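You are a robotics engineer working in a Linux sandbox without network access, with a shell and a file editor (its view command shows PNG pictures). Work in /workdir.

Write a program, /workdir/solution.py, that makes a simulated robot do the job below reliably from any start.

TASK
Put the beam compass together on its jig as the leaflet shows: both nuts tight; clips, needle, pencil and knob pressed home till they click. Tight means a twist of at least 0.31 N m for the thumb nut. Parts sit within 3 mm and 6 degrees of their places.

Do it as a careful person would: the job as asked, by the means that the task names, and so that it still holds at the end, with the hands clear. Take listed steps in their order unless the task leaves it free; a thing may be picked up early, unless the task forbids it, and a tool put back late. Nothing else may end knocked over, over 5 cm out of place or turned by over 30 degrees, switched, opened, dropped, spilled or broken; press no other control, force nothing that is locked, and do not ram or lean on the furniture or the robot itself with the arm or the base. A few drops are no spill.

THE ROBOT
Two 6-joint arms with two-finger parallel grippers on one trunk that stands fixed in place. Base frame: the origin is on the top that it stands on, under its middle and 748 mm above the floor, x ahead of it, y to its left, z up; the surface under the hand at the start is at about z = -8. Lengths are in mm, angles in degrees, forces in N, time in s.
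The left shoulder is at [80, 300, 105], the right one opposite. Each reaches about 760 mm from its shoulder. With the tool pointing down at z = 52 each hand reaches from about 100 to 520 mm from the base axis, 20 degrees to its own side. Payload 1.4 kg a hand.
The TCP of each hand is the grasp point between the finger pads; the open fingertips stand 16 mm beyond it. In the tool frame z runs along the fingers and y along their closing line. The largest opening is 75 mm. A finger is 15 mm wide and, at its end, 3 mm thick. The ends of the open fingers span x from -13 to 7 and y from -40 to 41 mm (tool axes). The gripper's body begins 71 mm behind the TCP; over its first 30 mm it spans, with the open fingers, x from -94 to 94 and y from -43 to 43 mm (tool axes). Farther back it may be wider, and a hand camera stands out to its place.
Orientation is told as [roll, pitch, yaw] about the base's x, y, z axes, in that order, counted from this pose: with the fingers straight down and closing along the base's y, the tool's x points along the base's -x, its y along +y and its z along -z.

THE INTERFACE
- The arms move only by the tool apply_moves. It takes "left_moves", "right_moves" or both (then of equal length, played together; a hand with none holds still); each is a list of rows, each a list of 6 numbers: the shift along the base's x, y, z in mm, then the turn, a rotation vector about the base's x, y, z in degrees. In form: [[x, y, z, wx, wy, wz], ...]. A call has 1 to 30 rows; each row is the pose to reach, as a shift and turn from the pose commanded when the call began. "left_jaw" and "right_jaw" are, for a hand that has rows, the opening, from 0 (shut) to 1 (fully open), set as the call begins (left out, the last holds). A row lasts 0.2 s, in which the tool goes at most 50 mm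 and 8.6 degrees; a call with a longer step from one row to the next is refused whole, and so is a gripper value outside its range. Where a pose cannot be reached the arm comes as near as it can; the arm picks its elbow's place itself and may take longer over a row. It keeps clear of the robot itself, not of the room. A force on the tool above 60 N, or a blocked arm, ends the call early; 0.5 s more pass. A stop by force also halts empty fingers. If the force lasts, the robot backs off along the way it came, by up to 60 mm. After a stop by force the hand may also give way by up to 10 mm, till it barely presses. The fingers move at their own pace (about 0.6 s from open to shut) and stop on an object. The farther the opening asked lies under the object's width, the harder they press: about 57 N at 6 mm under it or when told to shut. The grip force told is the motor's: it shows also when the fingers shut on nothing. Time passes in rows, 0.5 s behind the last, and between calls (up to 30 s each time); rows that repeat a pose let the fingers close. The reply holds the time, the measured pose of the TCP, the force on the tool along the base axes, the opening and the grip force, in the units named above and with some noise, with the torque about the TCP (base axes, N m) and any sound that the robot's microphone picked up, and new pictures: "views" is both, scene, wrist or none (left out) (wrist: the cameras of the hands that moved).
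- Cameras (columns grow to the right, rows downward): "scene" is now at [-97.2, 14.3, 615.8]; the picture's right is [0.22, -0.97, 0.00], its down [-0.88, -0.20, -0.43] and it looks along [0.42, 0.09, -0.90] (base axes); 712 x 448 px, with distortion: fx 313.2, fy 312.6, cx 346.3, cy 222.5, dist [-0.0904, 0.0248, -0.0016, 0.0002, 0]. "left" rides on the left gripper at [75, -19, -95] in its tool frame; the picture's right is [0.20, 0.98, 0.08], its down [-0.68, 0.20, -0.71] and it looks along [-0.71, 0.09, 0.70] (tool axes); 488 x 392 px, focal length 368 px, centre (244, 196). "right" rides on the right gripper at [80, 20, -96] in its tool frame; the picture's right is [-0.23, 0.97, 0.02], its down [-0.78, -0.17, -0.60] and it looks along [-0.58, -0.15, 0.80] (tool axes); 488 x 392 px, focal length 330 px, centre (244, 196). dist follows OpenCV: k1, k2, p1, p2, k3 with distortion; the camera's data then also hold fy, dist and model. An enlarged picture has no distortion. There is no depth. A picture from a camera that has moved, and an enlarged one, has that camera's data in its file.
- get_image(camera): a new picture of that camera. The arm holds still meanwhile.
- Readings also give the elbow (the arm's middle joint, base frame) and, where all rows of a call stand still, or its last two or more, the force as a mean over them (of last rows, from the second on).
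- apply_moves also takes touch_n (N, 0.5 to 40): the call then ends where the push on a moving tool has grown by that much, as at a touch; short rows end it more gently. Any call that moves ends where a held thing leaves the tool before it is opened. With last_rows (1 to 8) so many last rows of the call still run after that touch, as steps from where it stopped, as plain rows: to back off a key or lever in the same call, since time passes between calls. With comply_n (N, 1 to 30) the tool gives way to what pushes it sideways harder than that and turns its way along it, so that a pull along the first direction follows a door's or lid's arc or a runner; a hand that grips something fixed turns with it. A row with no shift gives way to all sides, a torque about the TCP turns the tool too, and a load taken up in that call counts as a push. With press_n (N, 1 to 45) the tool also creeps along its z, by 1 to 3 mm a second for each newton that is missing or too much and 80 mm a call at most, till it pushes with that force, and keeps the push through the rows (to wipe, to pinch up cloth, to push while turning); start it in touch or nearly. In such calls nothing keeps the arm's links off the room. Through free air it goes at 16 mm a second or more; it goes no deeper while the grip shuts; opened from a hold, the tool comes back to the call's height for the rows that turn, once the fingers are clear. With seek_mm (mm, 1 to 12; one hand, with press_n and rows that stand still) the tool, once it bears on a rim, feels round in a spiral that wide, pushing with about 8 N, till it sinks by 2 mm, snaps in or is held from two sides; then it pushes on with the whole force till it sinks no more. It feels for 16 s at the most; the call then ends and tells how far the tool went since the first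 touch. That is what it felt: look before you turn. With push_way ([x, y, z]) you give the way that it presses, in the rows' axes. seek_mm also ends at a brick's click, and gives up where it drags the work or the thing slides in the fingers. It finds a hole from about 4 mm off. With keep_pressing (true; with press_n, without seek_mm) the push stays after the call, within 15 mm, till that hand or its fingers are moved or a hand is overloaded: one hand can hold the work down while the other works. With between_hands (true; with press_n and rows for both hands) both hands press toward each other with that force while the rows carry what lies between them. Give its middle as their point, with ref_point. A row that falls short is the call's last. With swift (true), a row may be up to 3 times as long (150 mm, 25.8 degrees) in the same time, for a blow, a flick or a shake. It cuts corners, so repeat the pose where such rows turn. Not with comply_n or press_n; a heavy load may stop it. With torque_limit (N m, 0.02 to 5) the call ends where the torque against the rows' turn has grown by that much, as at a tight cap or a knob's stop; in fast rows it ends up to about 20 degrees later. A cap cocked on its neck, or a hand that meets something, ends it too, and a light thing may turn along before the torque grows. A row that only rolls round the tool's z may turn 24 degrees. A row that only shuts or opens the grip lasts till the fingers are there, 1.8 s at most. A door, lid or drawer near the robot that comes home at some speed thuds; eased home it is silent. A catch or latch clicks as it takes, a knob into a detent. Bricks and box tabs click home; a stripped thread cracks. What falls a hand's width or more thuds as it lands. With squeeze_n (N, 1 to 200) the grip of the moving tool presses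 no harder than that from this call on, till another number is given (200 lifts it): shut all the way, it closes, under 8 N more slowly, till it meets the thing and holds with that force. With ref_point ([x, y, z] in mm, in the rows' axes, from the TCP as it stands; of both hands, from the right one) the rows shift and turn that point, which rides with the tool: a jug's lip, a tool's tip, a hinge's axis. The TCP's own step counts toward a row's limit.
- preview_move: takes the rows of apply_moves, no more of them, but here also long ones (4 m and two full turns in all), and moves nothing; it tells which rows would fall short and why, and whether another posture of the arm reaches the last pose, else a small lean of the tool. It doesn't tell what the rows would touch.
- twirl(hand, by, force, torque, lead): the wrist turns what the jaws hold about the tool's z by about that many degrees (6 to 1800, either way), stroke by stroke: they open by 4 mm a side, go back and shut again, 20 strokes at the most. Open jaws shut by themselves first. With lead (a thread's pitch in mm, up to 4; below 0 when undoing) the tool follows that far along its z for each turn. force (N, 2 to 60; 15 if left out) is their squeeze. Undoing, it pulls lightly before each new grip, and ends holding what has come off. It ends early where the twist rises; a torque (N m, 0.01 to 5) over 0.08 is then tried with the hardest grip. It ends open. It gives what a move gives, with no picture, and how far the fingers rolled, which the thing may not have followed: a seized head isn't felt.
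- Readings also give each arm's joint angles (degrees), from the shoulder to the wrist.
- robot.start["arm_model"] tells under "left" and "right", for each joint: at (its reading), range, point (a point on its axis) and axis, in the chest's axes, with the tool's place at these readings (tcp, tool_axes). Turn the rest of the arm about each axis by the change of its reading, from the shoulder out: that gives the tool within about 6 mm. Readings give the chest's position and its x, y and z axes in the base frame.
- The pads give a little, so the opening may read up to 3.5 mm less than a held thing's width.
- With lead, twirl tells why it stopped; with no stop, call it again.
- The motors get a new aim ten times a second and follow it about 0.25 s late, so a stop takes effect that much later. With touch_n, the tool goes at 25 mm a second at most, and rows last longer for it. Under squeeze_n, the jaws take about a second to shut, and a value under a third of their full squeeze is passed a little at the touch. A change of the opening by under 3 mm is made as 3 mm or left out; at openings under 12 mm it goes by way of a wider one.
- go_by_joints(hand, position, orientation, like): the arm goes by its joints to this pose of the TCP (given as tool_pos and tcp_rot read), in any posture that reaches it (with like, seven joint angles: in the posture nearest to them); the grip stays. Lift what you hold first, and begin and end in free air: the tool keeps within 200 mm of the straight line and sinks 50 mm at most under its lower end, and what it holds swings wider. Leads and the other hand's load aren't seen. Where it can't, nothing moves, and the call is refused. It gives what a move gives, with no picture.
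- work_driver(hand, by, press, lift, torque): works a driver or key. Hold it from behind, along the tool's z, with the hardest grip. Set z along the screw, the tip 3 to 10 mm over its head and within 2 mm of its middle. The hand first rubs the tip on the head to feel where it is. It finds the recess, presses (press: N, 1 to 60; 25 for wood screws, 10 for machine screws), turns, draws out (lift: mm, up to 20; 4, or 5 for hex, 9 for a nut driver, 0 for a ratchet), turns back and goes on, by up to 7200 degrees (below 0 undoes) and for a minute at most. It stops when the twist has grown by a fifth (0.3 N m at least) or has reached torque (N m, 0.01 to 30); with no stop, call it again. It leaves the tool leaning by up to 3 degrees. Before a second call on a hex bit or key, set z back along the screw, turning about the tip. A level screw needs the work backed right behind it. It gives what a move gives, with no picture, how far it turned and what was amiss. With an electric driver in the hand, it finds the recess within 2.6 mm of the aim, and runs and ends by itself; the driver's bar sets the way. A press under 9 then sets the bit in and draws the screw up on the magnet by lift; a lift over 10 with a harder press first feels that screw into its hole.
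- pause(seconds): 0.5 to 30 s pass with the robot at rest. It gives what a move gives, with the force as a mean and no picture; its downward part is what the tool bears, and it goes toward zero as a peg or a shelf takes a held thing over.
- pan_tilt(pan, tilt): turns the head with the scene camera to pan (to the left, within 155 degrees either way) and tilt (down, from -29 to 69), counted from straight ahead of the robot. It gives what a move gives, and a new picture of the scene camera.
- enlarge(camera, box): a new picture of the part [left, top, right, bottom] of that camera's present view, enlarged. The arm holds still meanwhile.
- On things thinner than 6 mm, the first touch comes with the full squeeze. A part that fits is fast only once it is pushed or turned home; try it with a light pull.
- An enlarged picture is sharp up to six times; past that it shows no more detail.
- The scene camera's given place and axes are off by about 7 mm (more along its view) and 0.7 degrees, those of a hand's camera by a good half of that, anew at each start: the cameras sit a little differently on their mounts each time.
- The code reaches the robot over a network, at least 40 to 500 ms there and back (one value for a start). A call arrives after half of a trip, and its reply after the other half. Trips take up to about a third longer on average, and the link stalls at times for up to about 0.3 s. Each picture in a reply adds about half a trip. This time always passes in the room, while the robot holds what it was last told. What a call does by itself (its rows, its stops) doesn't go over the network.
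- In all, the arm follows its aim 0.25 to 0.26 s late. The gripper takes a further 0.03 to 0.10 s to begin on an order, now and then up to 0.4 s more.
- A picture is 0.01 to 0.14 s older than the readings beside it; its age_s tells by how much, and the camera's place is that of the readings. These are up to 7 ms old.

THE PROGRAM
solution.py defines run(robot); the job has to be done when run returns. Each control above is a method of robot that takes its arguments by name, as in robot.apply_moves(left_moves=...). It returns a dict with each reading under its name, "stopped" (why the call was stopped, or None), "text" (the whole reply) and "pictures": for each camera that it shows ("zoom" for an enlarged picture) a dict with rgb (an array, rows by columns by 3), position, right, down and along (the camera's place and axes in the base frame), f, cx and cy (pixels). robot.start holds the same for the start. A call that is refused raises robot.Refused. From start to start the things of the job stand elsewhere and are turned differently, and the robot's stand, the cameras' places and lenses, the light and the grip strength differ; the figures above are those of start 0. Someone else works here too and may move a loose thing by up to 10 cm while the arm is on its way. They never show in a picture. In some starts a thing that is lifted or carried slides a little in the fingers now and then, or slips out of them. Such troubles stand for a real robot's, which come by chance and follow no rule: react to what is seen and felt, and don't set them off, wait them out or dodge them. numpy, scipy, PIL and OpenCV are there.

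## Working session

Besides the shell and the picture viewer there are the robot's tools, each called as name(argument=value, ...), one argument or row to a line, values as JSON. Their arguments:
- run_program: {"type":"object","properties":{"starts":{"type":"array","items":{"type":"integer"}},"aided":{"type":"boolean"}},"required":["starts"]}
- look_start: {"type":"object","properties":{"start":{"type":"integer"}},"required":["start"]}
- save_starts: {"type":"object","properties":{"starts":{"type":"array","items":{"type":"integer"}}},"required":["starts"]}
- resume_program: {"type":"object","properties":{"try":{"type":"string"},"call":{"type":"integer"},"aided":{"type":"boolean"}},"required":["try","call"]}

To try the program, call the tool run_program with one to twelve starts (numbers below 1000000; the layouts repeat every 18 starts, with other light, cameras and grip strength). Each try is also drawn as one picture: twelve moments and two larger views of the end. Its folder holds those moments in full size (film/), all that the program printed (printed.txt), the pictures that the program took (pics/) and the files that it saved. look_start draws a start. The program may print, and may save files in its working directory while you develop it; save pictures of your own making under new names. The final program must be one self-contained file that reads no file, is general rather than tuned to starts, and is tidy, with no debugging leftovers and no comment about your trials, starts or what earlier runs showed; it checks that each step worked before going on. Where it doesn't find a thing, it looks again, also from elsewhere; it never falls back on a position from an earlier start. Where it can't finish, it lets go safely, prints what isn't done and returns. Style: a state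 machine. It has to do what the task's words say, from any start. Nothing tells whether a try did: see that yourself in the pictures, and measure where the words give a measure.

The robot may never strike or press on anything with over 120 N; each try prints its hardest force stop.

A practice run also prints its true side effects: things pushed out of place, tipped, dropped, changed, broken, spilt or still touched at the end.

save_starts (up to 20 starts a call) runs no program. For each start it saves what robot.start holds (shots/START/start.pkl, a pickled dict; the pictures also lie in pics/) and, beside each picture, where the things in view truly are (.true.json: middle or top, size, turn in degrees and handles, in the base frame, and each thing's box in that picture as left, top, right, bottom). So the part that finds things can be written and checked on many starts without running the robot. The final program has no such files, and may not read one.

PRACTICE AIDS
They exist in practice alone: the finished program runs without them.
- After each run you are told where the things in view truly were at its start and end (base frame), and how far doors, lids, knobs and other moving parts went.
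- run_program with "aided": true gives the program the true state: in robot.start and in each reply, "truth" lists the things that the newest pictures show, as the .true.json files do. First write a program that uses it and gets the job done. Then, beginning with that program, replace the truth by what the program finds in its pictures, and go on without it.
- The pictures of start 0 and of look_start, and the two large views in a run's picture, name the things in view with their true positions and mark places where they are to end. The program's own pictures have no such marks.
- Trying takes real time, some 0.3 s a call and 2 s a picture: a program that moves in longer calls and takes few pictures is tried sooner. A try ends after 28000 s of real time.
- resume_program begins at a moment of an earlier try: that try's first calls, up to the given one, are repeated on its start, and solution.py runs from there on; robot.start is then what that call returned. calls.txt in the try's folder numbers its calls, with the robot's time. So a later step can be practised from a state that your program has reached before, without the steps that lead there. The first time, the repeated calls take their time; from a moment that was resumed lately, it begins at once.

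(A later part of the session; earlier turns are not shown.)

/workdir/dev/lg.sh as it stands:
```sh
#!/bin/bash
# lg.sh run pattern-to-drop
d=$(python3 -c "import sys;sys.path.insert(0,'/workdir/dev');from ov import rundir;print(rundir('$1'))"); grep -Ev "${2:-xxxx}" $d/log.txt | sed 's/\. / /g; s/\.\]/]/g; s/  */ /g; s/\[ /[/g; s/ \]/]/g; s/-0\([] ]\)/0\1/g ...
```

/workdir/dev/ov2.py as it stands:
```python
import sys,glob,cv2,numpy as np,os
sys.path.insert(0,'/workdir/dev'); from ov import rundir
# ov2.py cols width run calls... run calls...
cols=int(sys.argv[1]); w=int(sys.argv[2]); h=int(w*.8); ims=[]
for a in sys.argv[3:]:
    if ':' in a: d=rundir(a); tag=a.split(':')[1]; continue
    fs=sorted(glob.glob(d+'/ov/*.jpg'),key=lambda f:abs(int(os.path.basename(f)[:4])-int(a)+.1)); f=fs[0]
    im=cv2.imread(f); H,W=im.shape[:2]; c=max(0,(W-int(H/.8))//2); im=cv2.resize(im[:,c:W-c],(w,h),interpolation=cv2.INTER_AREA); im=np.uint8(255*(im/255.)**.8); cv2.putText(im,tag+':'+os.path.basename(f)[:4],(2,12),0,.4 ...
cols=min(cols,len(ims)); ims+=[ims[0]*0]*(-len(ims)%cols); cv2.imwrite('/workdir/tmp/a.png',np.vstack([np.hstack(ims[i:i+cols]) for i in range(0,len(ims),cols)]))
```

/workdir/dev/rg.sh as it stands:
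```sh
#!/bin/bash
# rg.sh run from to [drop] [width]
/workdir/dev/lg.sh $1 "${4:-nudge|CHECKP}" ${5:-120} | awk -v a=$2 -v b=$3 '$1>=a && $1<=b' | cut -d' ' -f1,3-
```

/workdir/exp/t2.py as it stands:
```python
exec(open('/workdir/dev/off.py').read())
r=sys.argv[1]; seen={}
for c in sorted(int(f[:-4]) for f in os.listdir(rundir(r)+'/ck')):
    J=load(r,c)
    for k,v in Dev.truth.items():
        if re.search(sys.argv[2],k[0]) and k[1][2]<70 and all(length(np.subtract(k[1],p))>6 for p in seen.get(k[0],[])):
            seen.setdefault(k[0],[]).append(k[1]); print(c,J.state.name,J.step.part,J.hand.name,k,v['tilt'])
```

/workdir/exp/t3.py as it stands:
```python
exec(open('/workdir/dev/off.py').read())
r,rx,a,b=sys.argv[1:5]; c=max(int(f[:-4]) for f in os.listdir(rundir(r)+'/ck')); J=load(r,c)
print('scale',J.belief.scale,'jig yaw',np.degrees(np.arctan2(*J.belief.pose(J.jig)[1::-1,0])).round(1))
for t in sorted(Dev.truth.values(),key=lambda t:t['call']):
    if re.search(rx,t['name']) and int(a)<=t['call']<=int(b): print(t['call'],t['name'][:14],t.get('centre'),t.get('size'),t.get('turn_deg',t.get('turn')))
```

run_program(
  starts=[148,149,152,153,154,156,158],
  aided=true,
)

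```text
start 148: the program ran to its end; ended at 2116 s after 1214 calls; force stops 0; side effects: none; picture: runs/042_start148/film.png
truly, at the start (base frame, mm): needle head middle [384.0, 251.0, 28.0], turned -109.0 degrees; pencil head middle [377.0, 364.0, 22.0], turned 37.0 degrees; compass beam middle [397.0, -273.0, 16.0], turned -175.0 degrees; pressure pad middle [326.0, 314.0, 13.0], turned -97.0 degrees; pressure pad middle [317.0, 239.0, 13.0], turned -97.0 degrees; thumb nut middle [232.0, 307.0, 8.0], turned -66.0 degrees; end clip middle [403.0, -214.0, 8.0], turned -130.0 degrees; thumb nut middle [267.0, 236.0, 8.0], turned 115.0 degrees; end clip middle [418.0, -116.0, -1.0], turned 45.0 degrees; compass needle middle [277.0, -192.0, 56.0], turned -85.0 degrees; holder pencil middle [281.0, -239.0, 61.0], turned -85.0 degrees; wooden knob middle [457.0, -90.0, 3.0], turned 17.0 degrees; head board middle [327.0, 276.0, 1.0], turned -97.0 degrees; beam board middle [394.0, -227.0, 24.0], turned -85.0 degrees; white t-shirt middle [433.0, -517.0, 31.0], its own corners (two of the hem, then the upper outer ends) [[426.0, -456.0, -2.0], [437.0, -518.0, -2.0], [344.0, -567.0, -3.0], [505.0, -460.0, -3.0]], the middle of its top edge [440.0, -608.0, -1.0], 19% lying open; laundry tray middle [427.0, -517.0, 19.0], turned -84.0 degrees
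truly, at the end (base frame, mm): needle head middle [299.0, 105.0, 73.0], turned -84.0 degrees; pencil head middle [315.0, -38.0, 73.0], turned -84.0 degrees; compass beam middle [321.0, 36.0, 75.0], turned -84.0 degrees; pressure pad middle [312.0, 107.0, 86.0], turned -85.0 degrees; thumb nut middle [312.0, 107.0, 97.0], turned 32.0 degrees; end clip middle [309.0, 143.0, 79.0], turned 97.0 degrees; thumb nut middle [328.0, -37.0, 97.0], turned -129.0 degrees; end clip middle [333.0, -72.0, 79.0], turned 96.0 degrees; compass needle middle [284.0, 104.0, 69.0], turned -44.0 degrees; holder pencil middle [300.0, -40.0, 74.0], turned -87.0 degrees; wooden knob middle [284.0, 104.0, 124.0], turned 176.0 degrees; head board middle [327.0, 276.0, 1.0], turned -97.0 degrees; white t-shirt middle [433.0, -517.0, 31.0], its own corners (two of the hem, then the upper outer ends) [[426.0, -456.0, -2.0], [437.0, -518.0, -2.0], [344.0, -567.0, -3.0], [505.0, -460.0, -3.0]], the middle of its top edge [440.0, -608.0, -1.0], 19% lying open; beam board middle [392.0, -228.0, 24.0], turned -85.0 degrees; flag middle [343.0, 572.0, 11.0], its own corners [[323.0, 493.0, -3.0], [282.0, 586.0, -7.0], [280.0, 651.0, -7.0], [442.0, 549.0, -6.0]], 36% lying open; laundry tray middle [427.0, -517.0, 19.0], turned -84.0 degrees
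APPROACH: the clip 2 is not where it was
Not done: beam, clip 2

start 149: the program ran to its end; ended at 1857 s after 1334 calls; force stops 0; side effects: none; picture: runs/042_start149/film.png
truly, at the start (base frame, mm): needle head middle [381.0, 98.0, 17.0], turned 63.0 degrees; pencil head middle [382.0, 242.0, 26.0], turned 178.0 degrees; compass beam middle [318.0, -308.0, 15.0], turned -179.0 degrees; pressure pad middle [311.0, 290.0, 11.0], turned -101.0 degrees; pressure pad middle [296.0, 211.0, 11.0], turned -101.0 degrees; thumb nut middle [282.0, 318.0, 6.0], turned 155.0 degrees; end clip middle [303.0, -171.0, -2.0], turned -100.0 degrees; thumb nut middle [376.0, 163.0, 6.0], turned -86.0 degrees; end clip middle [164.0, -259.0, -2.0], turned 66.0 degrees; compass needle middle [189.0, -213.0, 52.0], turned 79.0 degrees; holder pencil middle [215.0, -278.0, 59.0], turned 94.0 degrees; wooden knob middle [357.0, -207.0, 11.0], turned -50.0 degrees; head board middle [310.0, 249.0, -1.0], turned -101.0 degrees; beam board middle [317.0, -262.0, 22.0], turned -89.0 degrees; flag middle [382.0, 530.0, 9.0], its own corners [[350.0, 455.0, -5.0], [324.0, 553.0, -8.0], [332.0, 618.0, -8.0], [476.0, 492.0, -7.0]], 36% lying open; white t-shirt middle [302.0, -560.0, 30.0], its own corners (two of the hem, then the upper outer ends) [[305.0, -498.0, -4.0], [306.0, -561.0, -4.0], [206.0, -595.0, -4.0], [382.0, -515.0, -4.0]], the middle of its top edge [295.0, -650.0, -2.0], 19% lying open
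truly, at the end (base frame, mm): needle head middle [266.0, 76.0, 71.0], turned -94.0 degrees; compass beam middle [276.0, 4.0, 73.0], turned -93.0 degrees; end clip middle [281.0, 111.0, 77.0], turned -93.0 degrees; thumb nut middle [272.0, -69.0, 95.0], turned 25.0 degrees; end clip middle [164.0, -259.0, -2.0], turned 67.0 degrees; compass needle middle [197.0, -225.0, 55.0], turned 104.0 degrees; holder pencil middle [256.0, -265.0, 5.0], turned 142.0 degrees; wooden knob middle [352.0, -210.0, 11.0], turned -49.0 degrees; beam board middle [313.0, -264.0, 22.0], turned -87.0 degrees; white t-shirt middle [302.0, -560.0, 30.0], its own corners (two of the hem, then the upper outer ends) [[305.0, -498.0, -4.0], [306.0, -561.0, -4.0], [206.0, -595.0, -4.0], [382.0, -515.0, -4.0]], the middle of its top edge [295.0, -650.0, -2.0], 19% lying open; head board middle [310.0, 249.0, -1.0], turned -101.0 degrees; laundry tray middle [296.0, -559.0, 18.0], turned -93.0 degrees
CARRY: the pencil is not where it should be
TAKE: the clip 1 is not where it should be
PLAN: no hand can bring the clip 2 to its place
PLAN: no hand can bring the clip 2 to its place
APPROACH: the clip 2 is not where it was
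LOCATE: the clip 2 was not found
APPROACH: the clip 2 is not where it was
PLAN: no hand can bring the clip 2 to its place
APPROACH: the clip 2 is not where it was
crashed

start 152: the program ran to its end; ended at 1824 s after 1251 calls; force stops 0; side effects: none; picture: runs/042_start152/film.png
truly, at the start (base frame, mm): needle head middle [390.0, 140.0, 25.0], turned -4.0 degrees; pencil head middle [376.0, 296.0, 34.0], turned 99.0 degrees; compass beam middle [401.0, -313.0, 22.0], turned -164.0 degrees; pressure pad middle [267.0, 327.0, 17.0], turned -82.0 degrees; pressure pad middle [278.0, 255.0, 17.0], turned -82.0 degrees; thumb nut middle [194.0, 339.0, 12.0], turned -81.0 degrees; end clip middle [444.0, -269.0, 13.0], turned 77.0 degrees; thumb nut middle [180.0, 118.0, 4.0], turned 36.0 degrees; end clip middle [235.0, -138.0, 4.0], turned 166.0 degrees; compass needle middle [254.0, -254.0, 66.0], turned -74.0 degrees; holder pencil middle [269.0, -304.0, 71.0], turned -74.0 degrees; wooden knob middle [415.0, -64.0, 8.0], turned 3.0 degrees; beam board middle [386.0, -265.0, 30.0], turned -74.0 degrees; head board middle [278.0, 292.0, 5.0], turned -82.0 degrees; white t-shirt middle [461.0, -513.0, 35.0], its own corners (two of the hem, then the upper outer ends) [[450.0, -452.0, 1.0], [465.0, -513.0, 1.0], [376.0, -568.0, 1.0], [529.0, -451.0, 1.0]], the middle of its top edge [474.0, -603.0, 3.0], 19% lying open; laundry tray middle [455.0, -513.0, 22.0], turned -80.0 degrees
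truly, at the end (base frame, mm): needle head middle [282.0, 105.0, 84.0], turned -80.0 degrees; pencil head middle [311.0, -50.0, 84.0], turned -80.0 degrees; compass beam middle [311.0, 30.0, 87.0], turned -80.0 degrees; pressure pad middle [296.0, 109.0, 99.0], turned -81.0 degrees; thumb nut middle [325.0, -47.0, 111.0], turned -137.0 degrees; end clip middle [332.0, -85.0, 91.0], turned -80.0 degrees; thumb nut middle [296.0, 108.0, 111.0], turned -67.0 degrees; end clip middle [289.0, 146.0, 91.0], turned -80.0 degrees; compass needle middle [265.0, 102.0, 80.0], turned -111.0 degrees; holder pencil middle [294.0, -53.0, 85.0], turned -34.0 degrees; wooden knob middle [265.0, 102.0, 140.0], turned 179.0 degrees; head board middle [278.0, 292.0, 5.0], turned -82.0 degrees; beam board middle [383.0, -270.0, 30.0], turned -75.0 degrees; white t-shirt middle [461.0, -513.0, 35.0], its own corners (two of the hem, then the upper outer ends) [[450.0, -452.0, 1.0], [465.0, -513.0, 1.0], [376.0, -568.0, 1.0], [529.0, -451.0, 1.0]], the middle of its top edge [474.0, -603.0, 3.0], 19% lying open; flag middle [294.0, 567.0, 15.0], its own corners [[280.0, 487.0, 1.0], [232.0, 577.0, -3.0], [225.0, 642.0, -3.0], [394.0, 551.0, -2.0]], 36% lying open; laundry tray middle [455.0, -513.0, 22.0], turned -80.0 degrees
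truly, parts that move: light switch rocker turns from -7 (shut) to 7 (open) degrees: 7 at the start, 7 to 7 on the way, 7 at the end
TAKE: the right hand does not get into place
The compass is assembled.

start 153: the program ran to its end; ended at 2183 s after 1365 calls; force stops 0; side effects: none; picture: runs/042_start153/film.png
truly, at the start (base frame, mm): needle head middle [447.0, 176.0, 23.0], turned -129.0 degrees; pencil head middle [442.0, 317.0, 32.0], turned 131.0 degrees; compass beam middle [267.0, -271.0, 20.0], turned 168.0 degrees; pressure pad middle [340.0, 334.0, 16.0], turned -101.0 degrees; pressure pad middle [326.0, 260.0, 16.0], turned -101.0 degrees; thumb nut middle [259.0, 351.0, 11.0], turned 20.0 degrees; end clip middle [277.0, -233.0, 11.0], turned 131.0 degrees; thumb nut middle [275.0, 235.0, 11.0], turned -53.0 degrees; end clip middle [350.0, -225.0, 11.0], turned 36.0 degrees; compass needle middle [185.0, -151.0, 62.0], turned -155.0 degrees; holder pencil middle [160.0, -204.0, 67.0], turned 43.0 degrees; wooden knob middle [351.0, -89.0, 7.0], turned -157.0 degrees; head board middle [339.0, 296.0, 4.0], turned -101.0 degrees; beam board middle [277.0, -224.0, 28.0], turned -102.0 degrees; flag middle [487.0, 531.0, 14.0], its own corners [[443.0, 462.0, 0.0], [433.0, 563.0, -4.0], [451.0, 626.0, -4.0], [574.0, 478.0, -3.0]], 36% lying open; compass jig middle [283.0, 31.0, 39.0], turned -102.0 degrees
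truly, at the end (base frame, mm): needle head middle [301.0, 104.0, 79.0], turned -102.0 degrees; pencil head middle [270.0, -43.0, 79.0], turned -102.0 degrees; compass beam middle [299.0, 28.0, 81.0], turned -102.0 degrees; pressure pad middle [314.0, 102.0, 93.0], turned -104.0 degrees; thumb nut middle [283.0, -46.0, 104.0], turned -127.0 degrees; end clip middle [276.0, -82.0, 85.0], turned -102.0 degrees; thumb nut middle [314.0, 101.0, 104.0], turned -67.0 degrees; end clip middle [322.0, 137.0, 85.0], turned 79.0 degrees; compass needle middle [284.0, 107.0, 75.0], turned -142.0 degrees; holder pencil middle [254.0, -39.0, 80.0], turned 118.0 degrees; wooden knob middle [284.0, 107.0, 132.0], turned -21.0 degrees; head board middle [339.0, 296.0, 4.0], turned -101.0 degrees; white t-shirt middle [233.0, -532.0, 34.0], its own corners (two of the hem, then the upper outer ends) [[245.0, -471.0, 1.0], [236.0, -534.0, 1.0], [133.0, -551.0, 0.0], [319.0, -500.0, 0.0]], the middle of its top edge [211.0, -620.0, 3.0], 19% lying open; beam board middle [276.0, -225.0, 28.0], turned -102.0 degrees; laundry tray middle [227.0, -530.0, 23.0], turned -102.0 degrees; flag middle [487.0, 531.0, 14.0], its own corners [[443.0, 462.0, 0.0], [433.0, 563.0, -4.0], [451.0, 626.0, -4.0], [574.0, 478.0, -3.0]], 36% lying open
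PRESS: the left arm did not get there: out of reach
The compass is assembled.

start 154: the program ran to its end; ended at 2959 s after 1999 calls; force stops 0; side effects: none; picture: runs/042_start154/film.png
truly, at the start (base frame, mm): needle head middle [366.0, 181.0, 16.0], turned 109.0 degrees; pencil head middle [336.0, 416.0, 25.0], turned -133.0 degrees; compass beam middle [293.0, -145.0, 6.0], turned 6.0 degrees; pressure pad middle [254.0, 369.0, 11.0], turned -81.0 degrees; pressure pad middle [266.0, 290.0, 11.0], turned 88.0 degrees; thumb nut middle [208.0, 344.0, 6.0], turned 125.0 degrees; end clip middle [277.0, -245.0, 5.0], turned 104.0 degrees; thumb nut middle [327.0, 272.0, 6.0], turned 81.0 degrees; end clip middle [230.0, -199.0, -3.0], turned 84.0 degrees; compass needle middle [266.0, -186.0, 49.0], turned 72.0 degrees; holder pencil middle [279.0, -216.0, 57.0], turned -100.0 degrees; wooden knob middle [396.0, -36.0, 1.0], turned 36.0 degrees; beam board middle [375.0, -203.0, 20.0], turned -84.0 degrees; head board middle [265.0, 330.0, -1.0], turned -81.0 degrees; white t-shirt middle [437.0, -474.0, 29.0], its own corners (two of the hem, then the upper outer ends) [[427.0, -412.0, -4.0], [441.0, -474.0, -4.0], [350.0, -527.0, -4.0], [506.0, -414.0, -4.0]], the middle of its top edge [447.0, -564.0, -2.0], 19% lying open; laundry tray middle [431.0, -474.0, 20.0], turned -81.0 degrees
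truly, at the end (base frame, mm): needle head middle [276.0, 140.0, 68.0], turned -82.0 degrees; compass beam middle [300.0, 72.0, 70.0], turned -81.0 degrees; end clip middle [316.0, -30.0, 74.0], turned -81.0 degrees; compass needle middle [349.0, -264.0, 4.0], turned 44.0 degrees; holder pencil middle [277.0, -218.0, 57.0], turned -163.0 degrees; wooden knob middle [395.0, -34.0, 1.0], turned 81.0 degrees; beam board middle [386.0, -204.0, 20.0], turned -84.0 degrees; compass jig middle [286.0, 71.0, 31.0], turned -81.0 degrees; white t-shirt middle [437.0, -474.0, 29.0], its own corners (two of the hem, then the upper outer ends) [[427.0, -412.0, -4.0], [441.0, -474.0, -4.0], [350.0, -527.0, -4.0], [506.0, -414.0, -4.0]], the middle of its top edge [447.0, -564.0, -2.0], 19% lying open; laundry tray middle [431.0, -474.0, 20.0], turned -81.0 degrees; compass leaflet middle [606.0, 91.0, 123.0], turned -85.0 degrees
truly, parts that move: light switch rocker turns from -7 (shut) to 7 (open) degrees: 7 at the start, 7 to 7 on the way, 7 at the end
STOW: the pencil sticks on its way down
APPROACH: the needle is not where it was
TAKE: the right hand does not get into place
TAKE: the right arm has no free way
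TAKE: the right hand does not get into place
APPROACH: the needle is not where it was
PLAN: no hand can bring the needle to its place
TAKE: the right hand does not get into place
PLAN: no hand can bring the needle to its place
PLAN: no hand can bring the needle to its place
PLAN: no hand can bring the needle to its place
APPROACH: the needle is not where it was
crashed

start 156: the program ran to its end; ended at 2146 s after 1397 calls; force stops 0; side effects: none; picture: runs/042_start156/film.png
truly, at the start (base frame, mm): needle head middle [303.0, 306.0, 31.0], turned -148.0 degrees; pencil head middle [263.0, 405.0, 31.0], turned -67.0 degrees; compass beam middle [162.0, -87.0, 4.0], turned -84.0 degrees; pressure pad middle [223.0, 319.0, 16.0], turned -88.0 degrees; thumb nut middle [357.0, 418.0, 3.0], turned -115.0 degrees; end clip middle [359.0, -37.0, 3.0], turned -108.0 degrees; thumb nut middle [158.0, 327.0, 12.0], turned 177.0 degrees; end clip middle [391.0, -153.0, 12.0], turned -167.0 degrees; compass needle middle [212.0, -201.0, 59.0], turned 130.0 degrees; holder pencil middle [215.0, -142.0, 64.0], turned -163.0 degrees; wooden knob middle [377.0, -107.0, 16.0], turned 170.0 degrees; beam board middle [330.0, -170.0, 27.0], turned -82.0 degrees; head board middle [228.0, 355.0, 5.0], turned -88.0 degrees; white t-shirt middle [342.0, -483.0, 35.0], its own corners (two of the hem, then the upper outer ends) [[339.0, -421.0, 2.0], [346.0, -484.0, 2.0], [250.0, -527.0, 2.0], [417.0, -430.0, 2.0]], the middle of its top edge [343.0, -574.0, 4.0], 19% lying open; laundry tray middle [336.0, -482.0, 23.0], turned -87.0 degrees; compass leaflet middle [569.0, 89.0, 129.0], turned -87.0 degrees
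truly, at the end (base frame, mm): needle head middle [254.0, 136.0, 75.0], turned -90.0 degrees; pencil head middle [253.0, -5.0, 75.0], turned -90.0 degrees; compass beam middle [267.0, 66.0, 77.0], turned -90.0 degrees; pressure pad middle [267.0, 136.0, 88.0], turned -91.0 degrees; pressure pad middle [266.0, -4.0, 88.0], turned 88.0 degrees; thumb nut middle [267.0, 135.0, 99.0], turned 78.0 degrees; end clip middle [267.0, 170.0, 81.0], turned -90.0 degrees; thumb nut middle [266.0, -5.0, 99.0], turned 159.0 degrees; end clip middle [266.0, -39.0, 81.0], turned -90.0 degrees; compass needle middle [239.0, 136.0, 71.0], turned -122.0 degrees; holder pencil middle [184.0, -155.0, 4.0], turned -94.0 degrees; wooden knob middle [399.0, -101.0, 16.0], turned 169.0 degrees; beam board middle [355.0, -161.0, 27.0], turned -84.0 degrees; compass jig middle [252.0, 65.0, 38.0], turned -90.0 degrees; head board middle [228.0, 355.0, 5.0], turned -88.0 degrees; flag middle [317.0, 609.0, 15.0], its own corners [[293.0, 532.0, 1.0], [257.0, 627.0, -2.0], [259.0, 692.0, -2.0], [414.0, 581.0, -2.0]], 36% lying open
truly, parts that move: light switch rocker turns from -7 (shut) to 7 (open) degrees: 7 at the start, 7 to 7 on the way, 7 at the end
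TAKE: the pencil is not where it should be
SET_DOWN: the right hand does not get into place
SET_DOWN: the right hand does not get into place
PLAN: no hand can bring the pencil to its place
PLAN: no hand can bring the pencil to its place
PLAN: no hand can bring the pencil to its place
LOCATE: the pencil was not found
crashed

start 158: the program ran to its end; ended at 1785 s after 1324 calls; force stops 0; side effects: none; picture: runs/042_start158/film.png
truly, at the start (base frame, mm): needle head middle [344.0, 161.0, 22.0], turned 137.0 degrees; pencil head middle [356.0, 350.0, 31.0], turned 72.0 degrees; compass beam middle [264.0, -263.0, 20.0], turned 1.0 degrees; pressure pad middle [258.0, 320.0, 17.0], turned -77.0 degrees; pressure pad middle [276.0, 242.0, 17.0], turned -77.0 degrees; thumb nut middle [161.0, 281.0, 12.0], turned 173.0 degrees; end clip middle [142.0, -195.0, 12.0], turned 1.0 degrees; thumb nut middle [239.0, 213.0, 12.0], turned -113.0 degrees; end clip middle [319.0, -163.0, 12.0], turned 136.0 degrees; compass needle middle [150.0, -209.0, 58.0], turned 111.0 degrees; holder pencil middle [153.0, -177.0, 63.0], turned 50.0 degrees; wooden knob middle [134.0, -110.0, 8.0], turned -24.0 degrees; head board middle [273.0, 282.0, 5.0], turned -77.0 degrees; beam board middle [263.0, -219.0, 27.0], turned -89.0 degrees; white t-shirt middle [294.0, -536.0, 35.0], its own corners (two of the hem, then the upper outer ends) [[294.0, -474.0, 2.0], [298.0, -537.0, 2.0], [199.0, -574.0, 1.0], [372.0, -488.0, 2.0]], the middle of its top edge [289.0, -627.0, 4.0], 19% lying open; flag middle [336.0, 556.0, 15.0], its own corners [[307.0, 480.0, 1.0], [278.0, 577.0, -3.0], [283.0, 642.0, -3.0], [432.0, 521.0, -2.0]], 36% lying open
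truly, at the end (base frame, mm): needle head middle [236.0, 96.0, 74.0], turned -92.0 degrees; compass beam middle [248.0, 26.0, 77.0], turned 89.0 degrees; pressure pad middle [248.0, 95.0, 88.0], turned -93.0 degrees; end clip middle [141.0, -199.0, 12.0], turned 6.0 degrees; thumb nut middle [248.0, 96.0, 98.0], turned -53.0 degrees; end clip middle [249.0, 131.0, 80.0], turned 89.0 degrees; compass needle middle [153.0, -227.0, 58.0], turned 118.0 degrees; holder pencil middle [153.0, -180.0, 63.0], turned 50.0 degrees; wooden knob middle [134.0, -110.0, 8.0], turned -24.0 degrees; laundry tray middle [288.0, -535.0, 23.0], turned -91.0 degrees; beam board middle [263.0, -221.0, 27.0], turned -89.0 degrees; compass jig middle [234.0, 26.0, 38.0], turned -91.0 degrees
truly, parts that move: light switch rocker turns from -7 (shut) to 7 (open) degrees: 7 at the start, 7 to 7 on the way, 7 at the end
PLAN: no hand can bring the clip 1 to its place
PLAN: no hand can bring the clip 2 to its place
PLAN: no hand can bring the clip 2 to its place
PLAN: no hand can bring the clip 2 to its place
APPROACH: the clip 2 is not where it was
LOCATE: the clip 2 was not found
TAKE: the left arm did not get there: out of reach
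APPROACH: the clip 2 is not where it was
crashed
```

```bash
cd /workdir && grep FINAL runs/042_start148/log.txt | grep -E 'beam|clip'; dev/rg.sh 042:149 100 175 'nudge|miss|see.*(jig|head|clip|knob|beam True)' 120 | head -60
```

```text
1214 2116s FINAL beam [-2.   4.8 -2.9  1.6  0.3  0.2]
1214 2116s FINAL clip 1 [ 0.7 -3.7  2.6  1.   2.4  0.2]
1214 2116s FINAL clip 2 [ 1.7 -4.1  3.6 -0.4 -0.8 -0.7]
100 see right beam board True [0.87 e0.89 b0.89 c0.99 sh0.59 su5] d 2.9mm 0.4deg
100 see right needle True [0.75 e0.80 b0.82 c0.85 sh0.81 su2] d 2.3mm 0.6deg
101 see right pencil True [0.67 e0.78 b0.86 c0.72 sh0.78 su5] d 7.5mm 1.7deg
101 exam settle pencil [1.2 0.1 -0.6]
101 PLAN pencil right insert cost 2.7 open 32 lean 15/15 cpu 0.3
103 PLAN pencil right insert cost 2.9 open 32 lean 15/15 cpu 0.1
103 CHECKPOINT take pencil cpu 23
106 see right beam board True [0.91 e0.91 b0.91 c1.00 sh0.55 su1] d 0.6mm 0.1deg
106 see right needle True [0.77 e0.83 b0.84 c0.84 sh0.75 su0] d 0.3mm 0.3deg
107 see right pencil True [0.60 e0.70 b0.79 c0.66 sh0.67 su1] [0.60 e0.70 b0.78 c0.67 sh0.67 su0] d 0.4mm 0.2deg
109 see right pencil True [0.68 e0.77 b0.87 c0.73 sh0.88 su2] d 0.8mm 0.2deg
109 aim 1 0.2
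111 see right pencil True [0.66 e0.77 b0.92 c0.66 sh0.91 su4] [0.68 e0.78 b0.91 c0.67 sh0.91 su0] d 0.9mm 0.0deg
113 see right pencil True [0.66 e0.78 b0.91 c0.67 sh0.90 su4] d 0.6mm 0.1deg
115 see right pencil True [0.65 e0.76 b0.90 c0.65 sh0.89 su3] [0.68 e0.79 b0.93 c0.65 sh0.90 su0] d 0.4mm 0.1deg
115 aim 3 0.4
118 see right pencil True [0.61 e0.74 b0.91 c0.57 sh0.66 su0] [0.61 e0.74 b0.91 c0.57 sh0.65 su0] d 0.4mm 0.2deg
119 PLAN pencil right insert cost 1.9 open 0 lean 15/15 cpu 0.0
119 CHECKPOINT carry pencil cpu 24
121 see right pencil False [0.47 e0.55 b0.62 c0.67 sh0.64 su2] [0.48 e0.55 b0.62 c0.65 sh0.64 su0] d 0.0mm 0.0deg
122 see right pencil False [0.49 e0.56 b0.66 c0.66 sh0.63 su0] [0.48 e0.55 b0.63 c0.69 sh0.65 su0] d 0.0mm 0.0deg
122 TROUBLE carry the pencil is not where it should be
122 CHECKPOINT recover pencil cpu 24
126 CHECKPOINT set_down pencil cpu 24
127 see right beam board True [0.91 e0.92 b0.92 c0.99 sh0.54 su3] d 2.2mm 0.4deg
127 see right needle True [0.73 e0.76 b0.78 c0.88 sh0.85 su0] d 0.6mm 0.4deg
129 see right beam board True [0.89 e0.89 b0.89 c1.00 sh0.71 su1] d 0.7mm 0.4deg
129 see right needle True [0.76 e0.79 b0.80 c0.91 sh0.98 su1] d 1.8mm 0.6deg
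129 aim 1 0.2
130 dip 6.9 5.4 [-0.6 0.3 3]
133 see right pencil False [0.28 e0.34 b0.38 c0.69 sh0.85 su6] [0.29 e0.37 b0.39 c0.62 sh0.93 su6] d 0.0mm 0.0deg
133 CHECKPOINT choose_step pencil cpu 25
133 CHECKPOINT choose_step needle cpu 25
135 see scene needle True [0.74 e0.78 b0.79 c0.87 sh1.00 su1] d 0.6mm 0.4deg
140 see right beam board True [0.91 e0.91 b0.91 c1.00 sh0.77 su1] d 1.1mm 0.3deg
140 see right pencil False [0.13 e0.22 b0.25 c0.65 sh0.81 su19] [0.13 e0.19 b0.22 c0.64 sh0.75 su12] d 0.0mm 0.0deg
141 see right needle True [0.82 e0.83 b0.84 c0.99 sh0.89 su3] d 0.7mm 1.0deg
141 exam settle needle [0.1 0 0.1]
141 PLAN needle right insert cost 2.2 open 32 lean 11/15 cpu 0.4
143 PLAN needle right insert cost 2.2 open 32 lean 11/15 cpu 0.1
143 CHECKPOINT take needle cpu 25
146 see right beam board True [0.91 e0.91 b0.91 c1.00 sh0.77 su0] d 0.1mm 0.0deg
146 see right pencil False [0.16 e0.25 b0.31 c0.64 sh0.80 su18] [0.13 e0.21 b0.25 c0.65 sh0.77 su17] d 0.0mm 0.0deg
147 see right needle True [0.82 e0.83 b0.84 c0.99 sh0.88 su2] d 0.4mm 0.6deg
149 see right needle True [0.80 e0.80 b0.81 c0.98 sh1.00 su0] d 0.2mm 0.3deg
149 aim 1 0.5
151 see right needle True [0.80 e0.81 b0.81 c0.99 sh1.00 su2] d 0.8mm 0.7deg
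151 aim 1 1.0
154 see right needle True [0.70 e0.72 b0.72 c0.97 sh0.70 su1] d 1.1mm 0.2deg
155 PLAN needle right insert cost 0.9 open 0 lean 11/15 cpu 0.1
155 CHECKPOINT carry needle cpu 26
157 see right needle True [0.68 e0.69 b0.70 c0.96 sh0.69 su0] d 0.3mm 0.3deg
157 CHECKPOINT insert needle cpu 26
158 see right beam board True [0.90 e0.91 b0.91 c1.00 sh0.61 su3] d 0.5mm 0.1deg
158 see right needle True [0.68 e0.70 b0.70 c0.95 sh0.69 su0] d 0.1mm 0.1deg
159 see scene beam board True [0.59 e0.71 b0.73 c0.78 sh0.36 su18] [0.70 e0.79 b0.81 c0.78 sh0.36 su8] d 7.9mm 0.5d
159 see scene needle True [0.49 e0.55 b0.56 c0.79 sh0.29 su3] [0.69 e0.75 b0.77 c0.83 sh0.24 su1] d 2.2mm 1.9deg
161 see scene beam board True [0.78 e0.83 b0.83 c0.89 sh0.37 su4] d 1.8mm 0.2deg
161 see scene needle True [0.44 e0.49 b0.50 c0.90 sh0.42 su9] [0.64 e0.66 b0.67 c0.93 sh0.48 su1] d 2.4mm 2.0deg
162 see right beam board True [0.68 e0.88 b0.88 c1.00 sh0.67 su67] d 8.6mm 0.6deg
```

```bash
cd /workdir && python3 dev/ov2.py 3 440 042:149 100 118 121 042:154 $(grep -E 'see right pencil' runs/042_start154/log.txt | awk '{print $1}' | sed -n '1p;12p;18p') >/dev/null; dev/rg.sh 042:154 95 215 'nudge|miss|see|CHECKPOINT (carry|choose)' 120 | head -50
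```

```text
115 exam settle pencil [1 -0.6 -1.9]
115 PLAN pencil right insert cost 0.3 open 31 lean 7/8 cpu 0.7
117 PLAN pencil right insert cost 0.2 open 31 lean 7/8 cpu 0.3
117 CHECKPOINT take pencil cpu 27
123 aim 1 0.4
129 aim 3 0.7
133 PLAN pencil right insert cost 0.1 open 0 lean 7/9 cpu 0.1
135 CHECKPOINT insert pencil cpu 28
142 aim 2 0.6
143 dip 12.9 12.7 [-1.3 -1.5 -0.9]
144 INSERT pencil [0.2 -1.9 40.5 -3.4 -0.8 0]
161 TROUBLE stow the pencil sticks on its way down
161 CHECKPOINT recover pencil cpu 29
165 PLAN pencil right insert cost 0.6 open 0 lean 13/9 cpu 0.1
167 CHECKPOINT insert pencil cpu 29
172 aim 1 0.7
173 dip 13.1 12.6 [-0.1 -0.4 1.3]
174 INSERT pencil [0.9 -2.2 40.6 -3.4 -0.8 0]
193 exam right needle 0.18 [234 -136 7] up [0 1 0.2]
195 exam right needle 0.1 [278 -170 5] up [0 1 0]
198 exam left needle 0.43 [267 -211 60] up [0 -0.1 1]
198 TROUBLE approach the needle is not where it was
198 CHECKPOINT recover needle cpu 33
211 exam left needle head 0.89 [365 184 20] up [0 0 1]
211 exam settle needle head [0 -0.3 0.8]
211 PLAN needle head left insert cost 1.3 open 36 lean 1/0 cpu 1.6
213 PLAN needle head left insert cost 1.3 open 36 lean 1/0 cpu 0.2
213 CHECKPOINT take needle head cpu 35
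```

View /workdir/tmp/a.png

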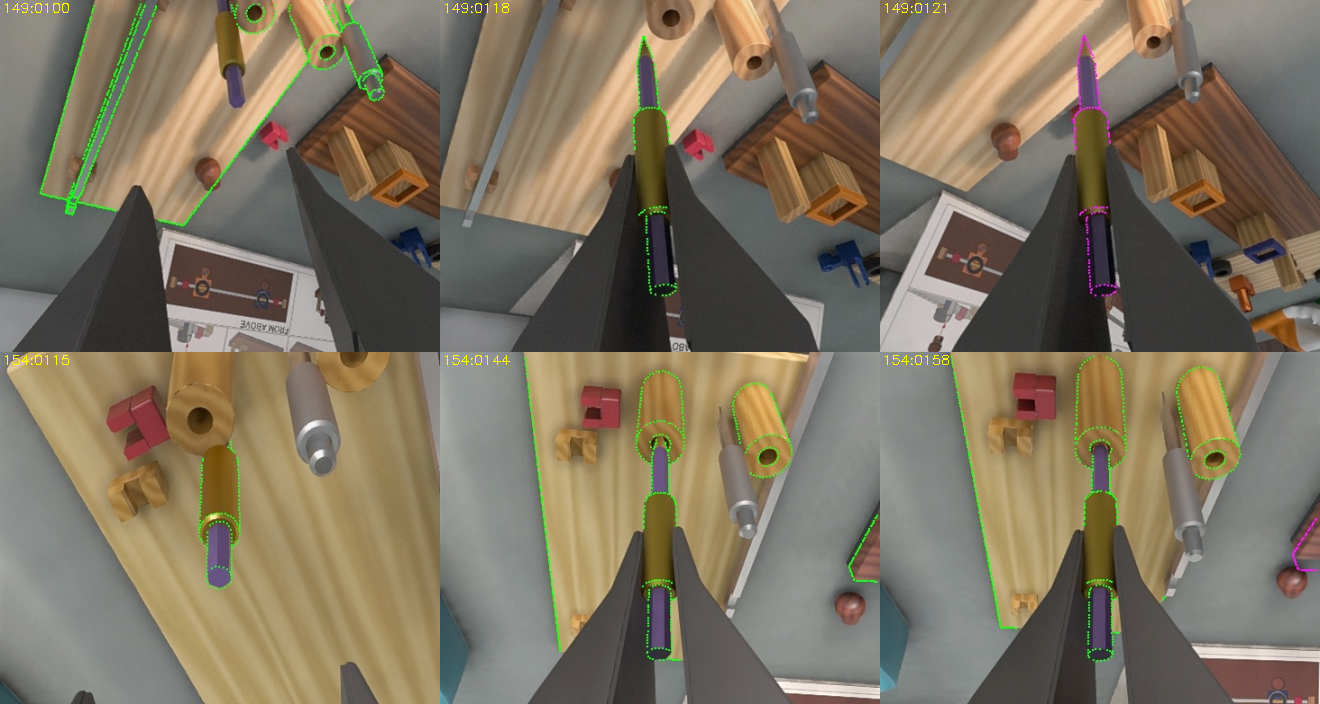

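```bash
cd /workdir && python3 exp/t3.py 042:154 'holder pencil|beam board' 135 192 | awk '{print $1,$2,$4,$5,$6}' | tr '\n' ';'; echo; dev/rg.sh 042:154 143 161 'nudge|miss|jig' 130; grep -E 'needle [-0-9TFN]' runs/042_start154/log.txt | awk '$1<200' | sed 's/  */ /g' | cut -c1-120; python3 exp/t2.py 042:154 'compass needle'
```

```text
scale 0.9275679985640551 yaw -81.2 ;137 holder [264.0, -218.0, 145.0];140 holder [265.0, -218.0, 111.0];142 holder [266.0, -217.0, 111.0];144 holder [266.0, -217.0, 98.0];146 holder [264.0, -219.0, 94.0];148 holder [265.0, -219.0, 88.0];148 beam [374.0, -204.0, 20.0];150 beam [374.0, -203.0, 20.0];162 holder [264.0, -219.0, 88.0];165 holder [265.0, -219.0, 147.0];169 holder [263.0, -218.0, 140.0];170 holder [267.0, -218.0, 111.0];172 holder [266.0, -218.0, 111.0];174 holder [267.0, -217.0, 98.0];176 holder [266.0, -218.0, 93.0];178 beam [376.0, -203.0, 20.0];178 holder [266.0, -218.0, 88.0];180 holder [266.0, -217.0, 58.0];
143 dip 12.9 12.7 [-1.3 -1.5 -0.9]
144 see right beam board True [0.89 e0.89 b0.89 c0.99 sh0.50 su0] d 0.1mm 0.0deg
144 see right pencil True [0.77 e0.83 b0.90 c0.80 sh0.68 su0] d 0.1mm 0.1deg
144 INSERT pencil [0.2 -1.9 40.5 -3.4 -0.8 0]
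146 see right beam board True [0.87 e0.87 b0.87 c1.00 sh0.50 su1] d 0.3mm 0.0deg
146 see right pencil True [0.81 e0.86 b0.90 c0.86 sh0.66 su0] d 0.2mm 0.2deg
148 see right beam board True [0.86 e0.86 b0.86 c0.99 sh0.51 su0] d 0.3mm 0.0deg
148 see right pencil True [0.81 e0.86 b0.90 c0.86 sh0.62 su0] d 0.2mm 0.2deg
150 see right beam board True [0.74 e0.81 b0.81 c1.00 sh0.50 su26] d 2.0mm 0.2deg
150 see right pencil True [0.78 e0.83 b0.88 c0.83 sh0.62 su0] d 0.1mm 0.2deg
152 see right beam board True [0.56 e0.60 b0.60 c0.93 sh0.51 su9] [0.82 e0.85 b0.85 c0.99 sh0.51 su10] d 6.3mm 0.7deg
152 see right pencil True [0.73 e0.80 b0.86 c0.79 sh0.62 su0] d 0.1mm 0.1deg
155 see right beam board True [0.86 e0.87 b0.87 c1.00 sh0.53 su5] d 1.9mm 0.3deg
155 see right pencil True [0.74 e0.82 b0.88 c0.78 sh0.62 su0] d 0.2mm 0.2deg
158 see right beam board True [0.86 e0.87 b0.87 c1.00 sh0.53 su3] d 0.8mm 0.1deg
158 see right pencil True [0.76 e0.83 b0.89 c0.80 sh0.61 su0] d 0.0mm 0.1deg
161 see right beam board True [0.85 e0.86 b0.86 c1.00 sh0.53 su2] d 0.8mm 0.1deg
161 see right pencil True [0.78 e0.84 b0.88 c0.83 sh0.62 su0] d 0.1mm 0.1deg
161 TROUBLE stow the pencil sticks on its way down
161 CHECKPOINT recover pencil cpu 29
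29 36s exam scene needle 0.85 [ 270. -186. 46.] up [0. 0. 1.]
30 36s exam scene needle 0.43 [ 290. -194. 15.] up [-0.1 1. -0.3]
30 36s see scene needle True [0.85 e0.87 b0.88 c0.94 sh0.84 su0] d 1.0mm 0.6deg
114 197s see right needle True [0.76 e0.77 b0.78 c0.98 sh0.74 su2] d 2.1mm 1.1deg
120 203s see right needle True [0.77 e0.78 b0.78 c0.98 sh0.98 su1] d 1.2mm 0.2deg
186 306s see scene needle None d 0.0mm 0.0deg
192 314s see right needle False [0.06 e0.08 b0.09 c0.39 sh1.00 su2] [0.10 e0.17 b0.18 c0.55 sh0.89 su11] d 0.0mm 0.0deg
193 314s exam right needle 0.18 [ 234. -136. 7.] up [0. 1. 0.2]
195 322s exam right needle 0.1 [ 278. -170. 5.] up [-0. 1. -0.]
198 334s exam left needle 0.43 [ 267. -211. 60.] up [ 0. -0.1 1. ]
4 CHOOSE_STEP needle head left ('compass needle', (266.0, -186.0, 49.0)) 1
183 CHOOSE_STEP needle right ('compass needle', (337.0, -266.0, 4.0)) 90
1088 CARRY clip 2 left ('compass needle', (349.0, -264.0, 4.0)) 90
```

```bash
cd /workdir && grep -E 'TROUBLE|PLAN needle [lr]|exam.* needle 0.[5-9]|CHECKPOINT take needle c' runs/042_start154/log.txt | awk '$1>900' | sed 's/  */ /g' | cut -c1-100 | head -32
```

```text
1051 1655s TROUBLE take the right hand does not get into place
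1219 1893s exam left needle 0.53 [ 279. -214. 58.] up [-0. 0. 1.]
1220 1893s exam left needle 0.53 [ 279. -213. 58.] up [ 0. -0. 1.]
1242 1938s TROUBLE approach the needle is not where it was
1285 1984s exam right needle 0.64 [ 353. -268. 0.] up [ 0.2 1. -0. ]
1291 1999s PLAN needle right insert cost 11.8 open 31 lean 104/23 cpu 1.6
1291 1999s TROUBLE plan no hand can bring the needle to its place
1354 2063s exam right needle 0.5 [ 277. -219. 59.] up [0. 0. 1.]
1356 2063s exam right needle 0.51 [ 373. -287. 1.] up [-0. 1. -0.1]
1357 2063s exam right needle 0.68 [ 352. -266. 7.] up [0. 0.9 0.3]
1364 2081s exam left needle 0.61 [ 350. -255. 10.] up [ 0. 1. -0.]
1379 2101s PLAN needle right insert cost 26.8 open 31 lean 16/75 cpu 1.4
1383 2101s PLAN needle right insert cost 33.7 open 31 lean 18/75 cpu 1.2
1383 2101s CHECKPOINT take needle cpu 168
1391 2114s TROUBLE take the right hand does not get into place
1407 2140s PLAN needle right insert cost 33.7 open 31 lean 20/75 cpu 1.5
1407 2140s TROUBLE plan no hand can bring the needle to its place
1472 2203s exam right needle 0.69 [ 355. -268. -6.] up [-0.1 1. -0. ]
1479 2222s exam left needle 0.52 [ 278. -216. 55.] up [ 0. -0. 1.]
1491 2237s exam right needle 0.63 [ 356. -269. 3.] up [ 0. 1. -0.2]
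1492 2237s exam right needle 0.71 [ 351. -266. 6.] up [ 0. 1. -0.]
1541 2321s exam right needle 0.59 [233. 73. 5.] up [-0.2 1. -0.2]
1554 2339s PLAN needle right insert cost 25.0 open 31 lean 42/60 cpu 1.3
1554 2339s TROUBLE plan no hand can bring the needle to its place
1691 2514s exam right needle 0.64 [242. 16. 6.] up [-0.1 1. -0. ]
1702 2534s PLAN needle left insert cost 18.8 open 31 lean 29/60 cpu 1.2
1702 2534s TROUBLE plan no hand can bring the needle to its place
1790 2636s exam right needle 0.56 [253. -40. 6.] up [ 0. 1. -0.]
1796 2652s exam left needle 0.54 [ 277. -215. 57.] up [ 0. -0. 1.]
1844 2723s exam left needle 0.56 [ 275. -106. 3.] up [ 0.1 1. -0. ]
1863 2765s TROUBLE approach the needle is not where it was
1886 2786s exam scene needle 0.63 [ 348. -263. 8.] up [-0. 1. -0.]
```

```bash
cd /workdir && grep -E 'TROUBLE|PLAN (needle|pencil) [lr]|exam.* pencil 0.[5-9]|CHECKPOINT take pencil c' runs/042_start156/log.txt | sed 's/  */ /g' | cut -c1-100 | head -32; python3 exp/t2.py 042:156 'holder pencil|beam board'
```

```text
22 14s exam scene pencil 0.81 [ 227. -142. 55.] up [-0. 0. 1.]
103 181s PLAN needle right insert cost 1.1 open 31 lean 17/15 cpu 0.4
105 181s PLAN needle right insert cost 1.0 open 31 lean 10/8 cpu 0.2
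117 200s PLAN needle right insert cost 0.5 open 0 lean 10/8 cpu 0.1
899 1482s PLAN needle left insert cost 4.6 open 31 lean 30/30 cpu 0.7
901 1482s PLAN needle left insert cost 4.5 open 31 lean 30/30 cpu 0.4
919 1508s PLAN needle left insert cost 2.4 open 0 lean 29/29 cpu 0.1
954 1568s PLAN needle right insert cost 11.7 open 26 lean 38/0 cpu 0.9
994 1631s PLAN needle left insert cost 5.9 open 31 lean 30/0 cpu 0.8
1009 1657s PLAN pencil right insert cost 3.9 open 31 lean 22/22 cpu 0.8
1011 1657s PLAN pencil right insert cost 3.8 open 31 lean 15/15 cpu 0.5
1011 1657s CHECKPOINT take pencil cpu 103
1026 1682s TROUBLE take the pencil is not where it should be
1033 1697s TROUBLE set_down the right hand does not get into place
1040 1712s TROUBLE set_down the right hand does not get into place
1064 1746s exam scene pencil 0.5 [ 215. -155. -0.] up [0. 1. 0.]
1069 1746s exam scene pencil 0.73 [ 190. -152. 7.] up [-0.1 1. 0.1]
1070 1746s exam scene pencil 0.72 [ 190. -152. 6.] up [-0.1 1. 0.1]
1081 1768s PLAN pencil right insert cost 31.2 open 31 lean 32/75 cpu 3.4
1081 1768s TROUBLE plan no hand can bring the pencil to its place
1093 1784s exam scene pencil 0.5 [ 214. -155. 0.] up [ 0.1 1. -0. ]
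1099 1784s exam scene pencil 0.73 [ 190. -152. 7.] up [-0.1 1. 0.1]
1100 1784s exam scene pencil 0.72 [ 191. -152. 7.] up [-0.2 1. 0.1]
1139 1823s PLAN pencil right insert cost 34.5 open 31 lean 42/75 cpu 3.5
1139 1823s TROUBLE plan no hand can bring the pencil to its place
1152 1841s exam scene pencil 0.54 [ 212. -156. -0.] up [-0.1 1. -0. ]
1158 1841s exam scene pencil 0.72 [ 184. -152. 13.] up [-0.1 1. 0.1]
1159 1841s exam scene pencil 0.73 [ 181. -150. 22.] up [0. 1. 0.]
1160 1841s exam scene pencil 0.82 [ 184. -152. 14.] up [-0.1 1. 0.1]
1198 1882s PLAN pencil right insert cost 38.0 open 31 lean 35/75 cpu 3.6
1198 1882s TROUBLE plan no hand can bring the pencil to its place
1211 1900s exam scene pencil 0.5 [ 210. -156. 5.] up [-0.2 1. -0.1]
4 CHOOSE_STEP needle head left ('holder pencil', (215.0, -142.0, 64.0)) 0
4 CHOOSE_STEP needle head left ('beam board', (330.0, -170.0, 27.0)) 0
1033 RECOVER pencil right ('beam board', (341.0, -165.0, 27.0)) 0
1040 RECOVER pencil right ('beam board', (355.0, -161.0, 27.0)) 0
1053 CHOOSE_STEP pencil right ('holder pencil', (184.0, -155.0, 4.0)) 84
```

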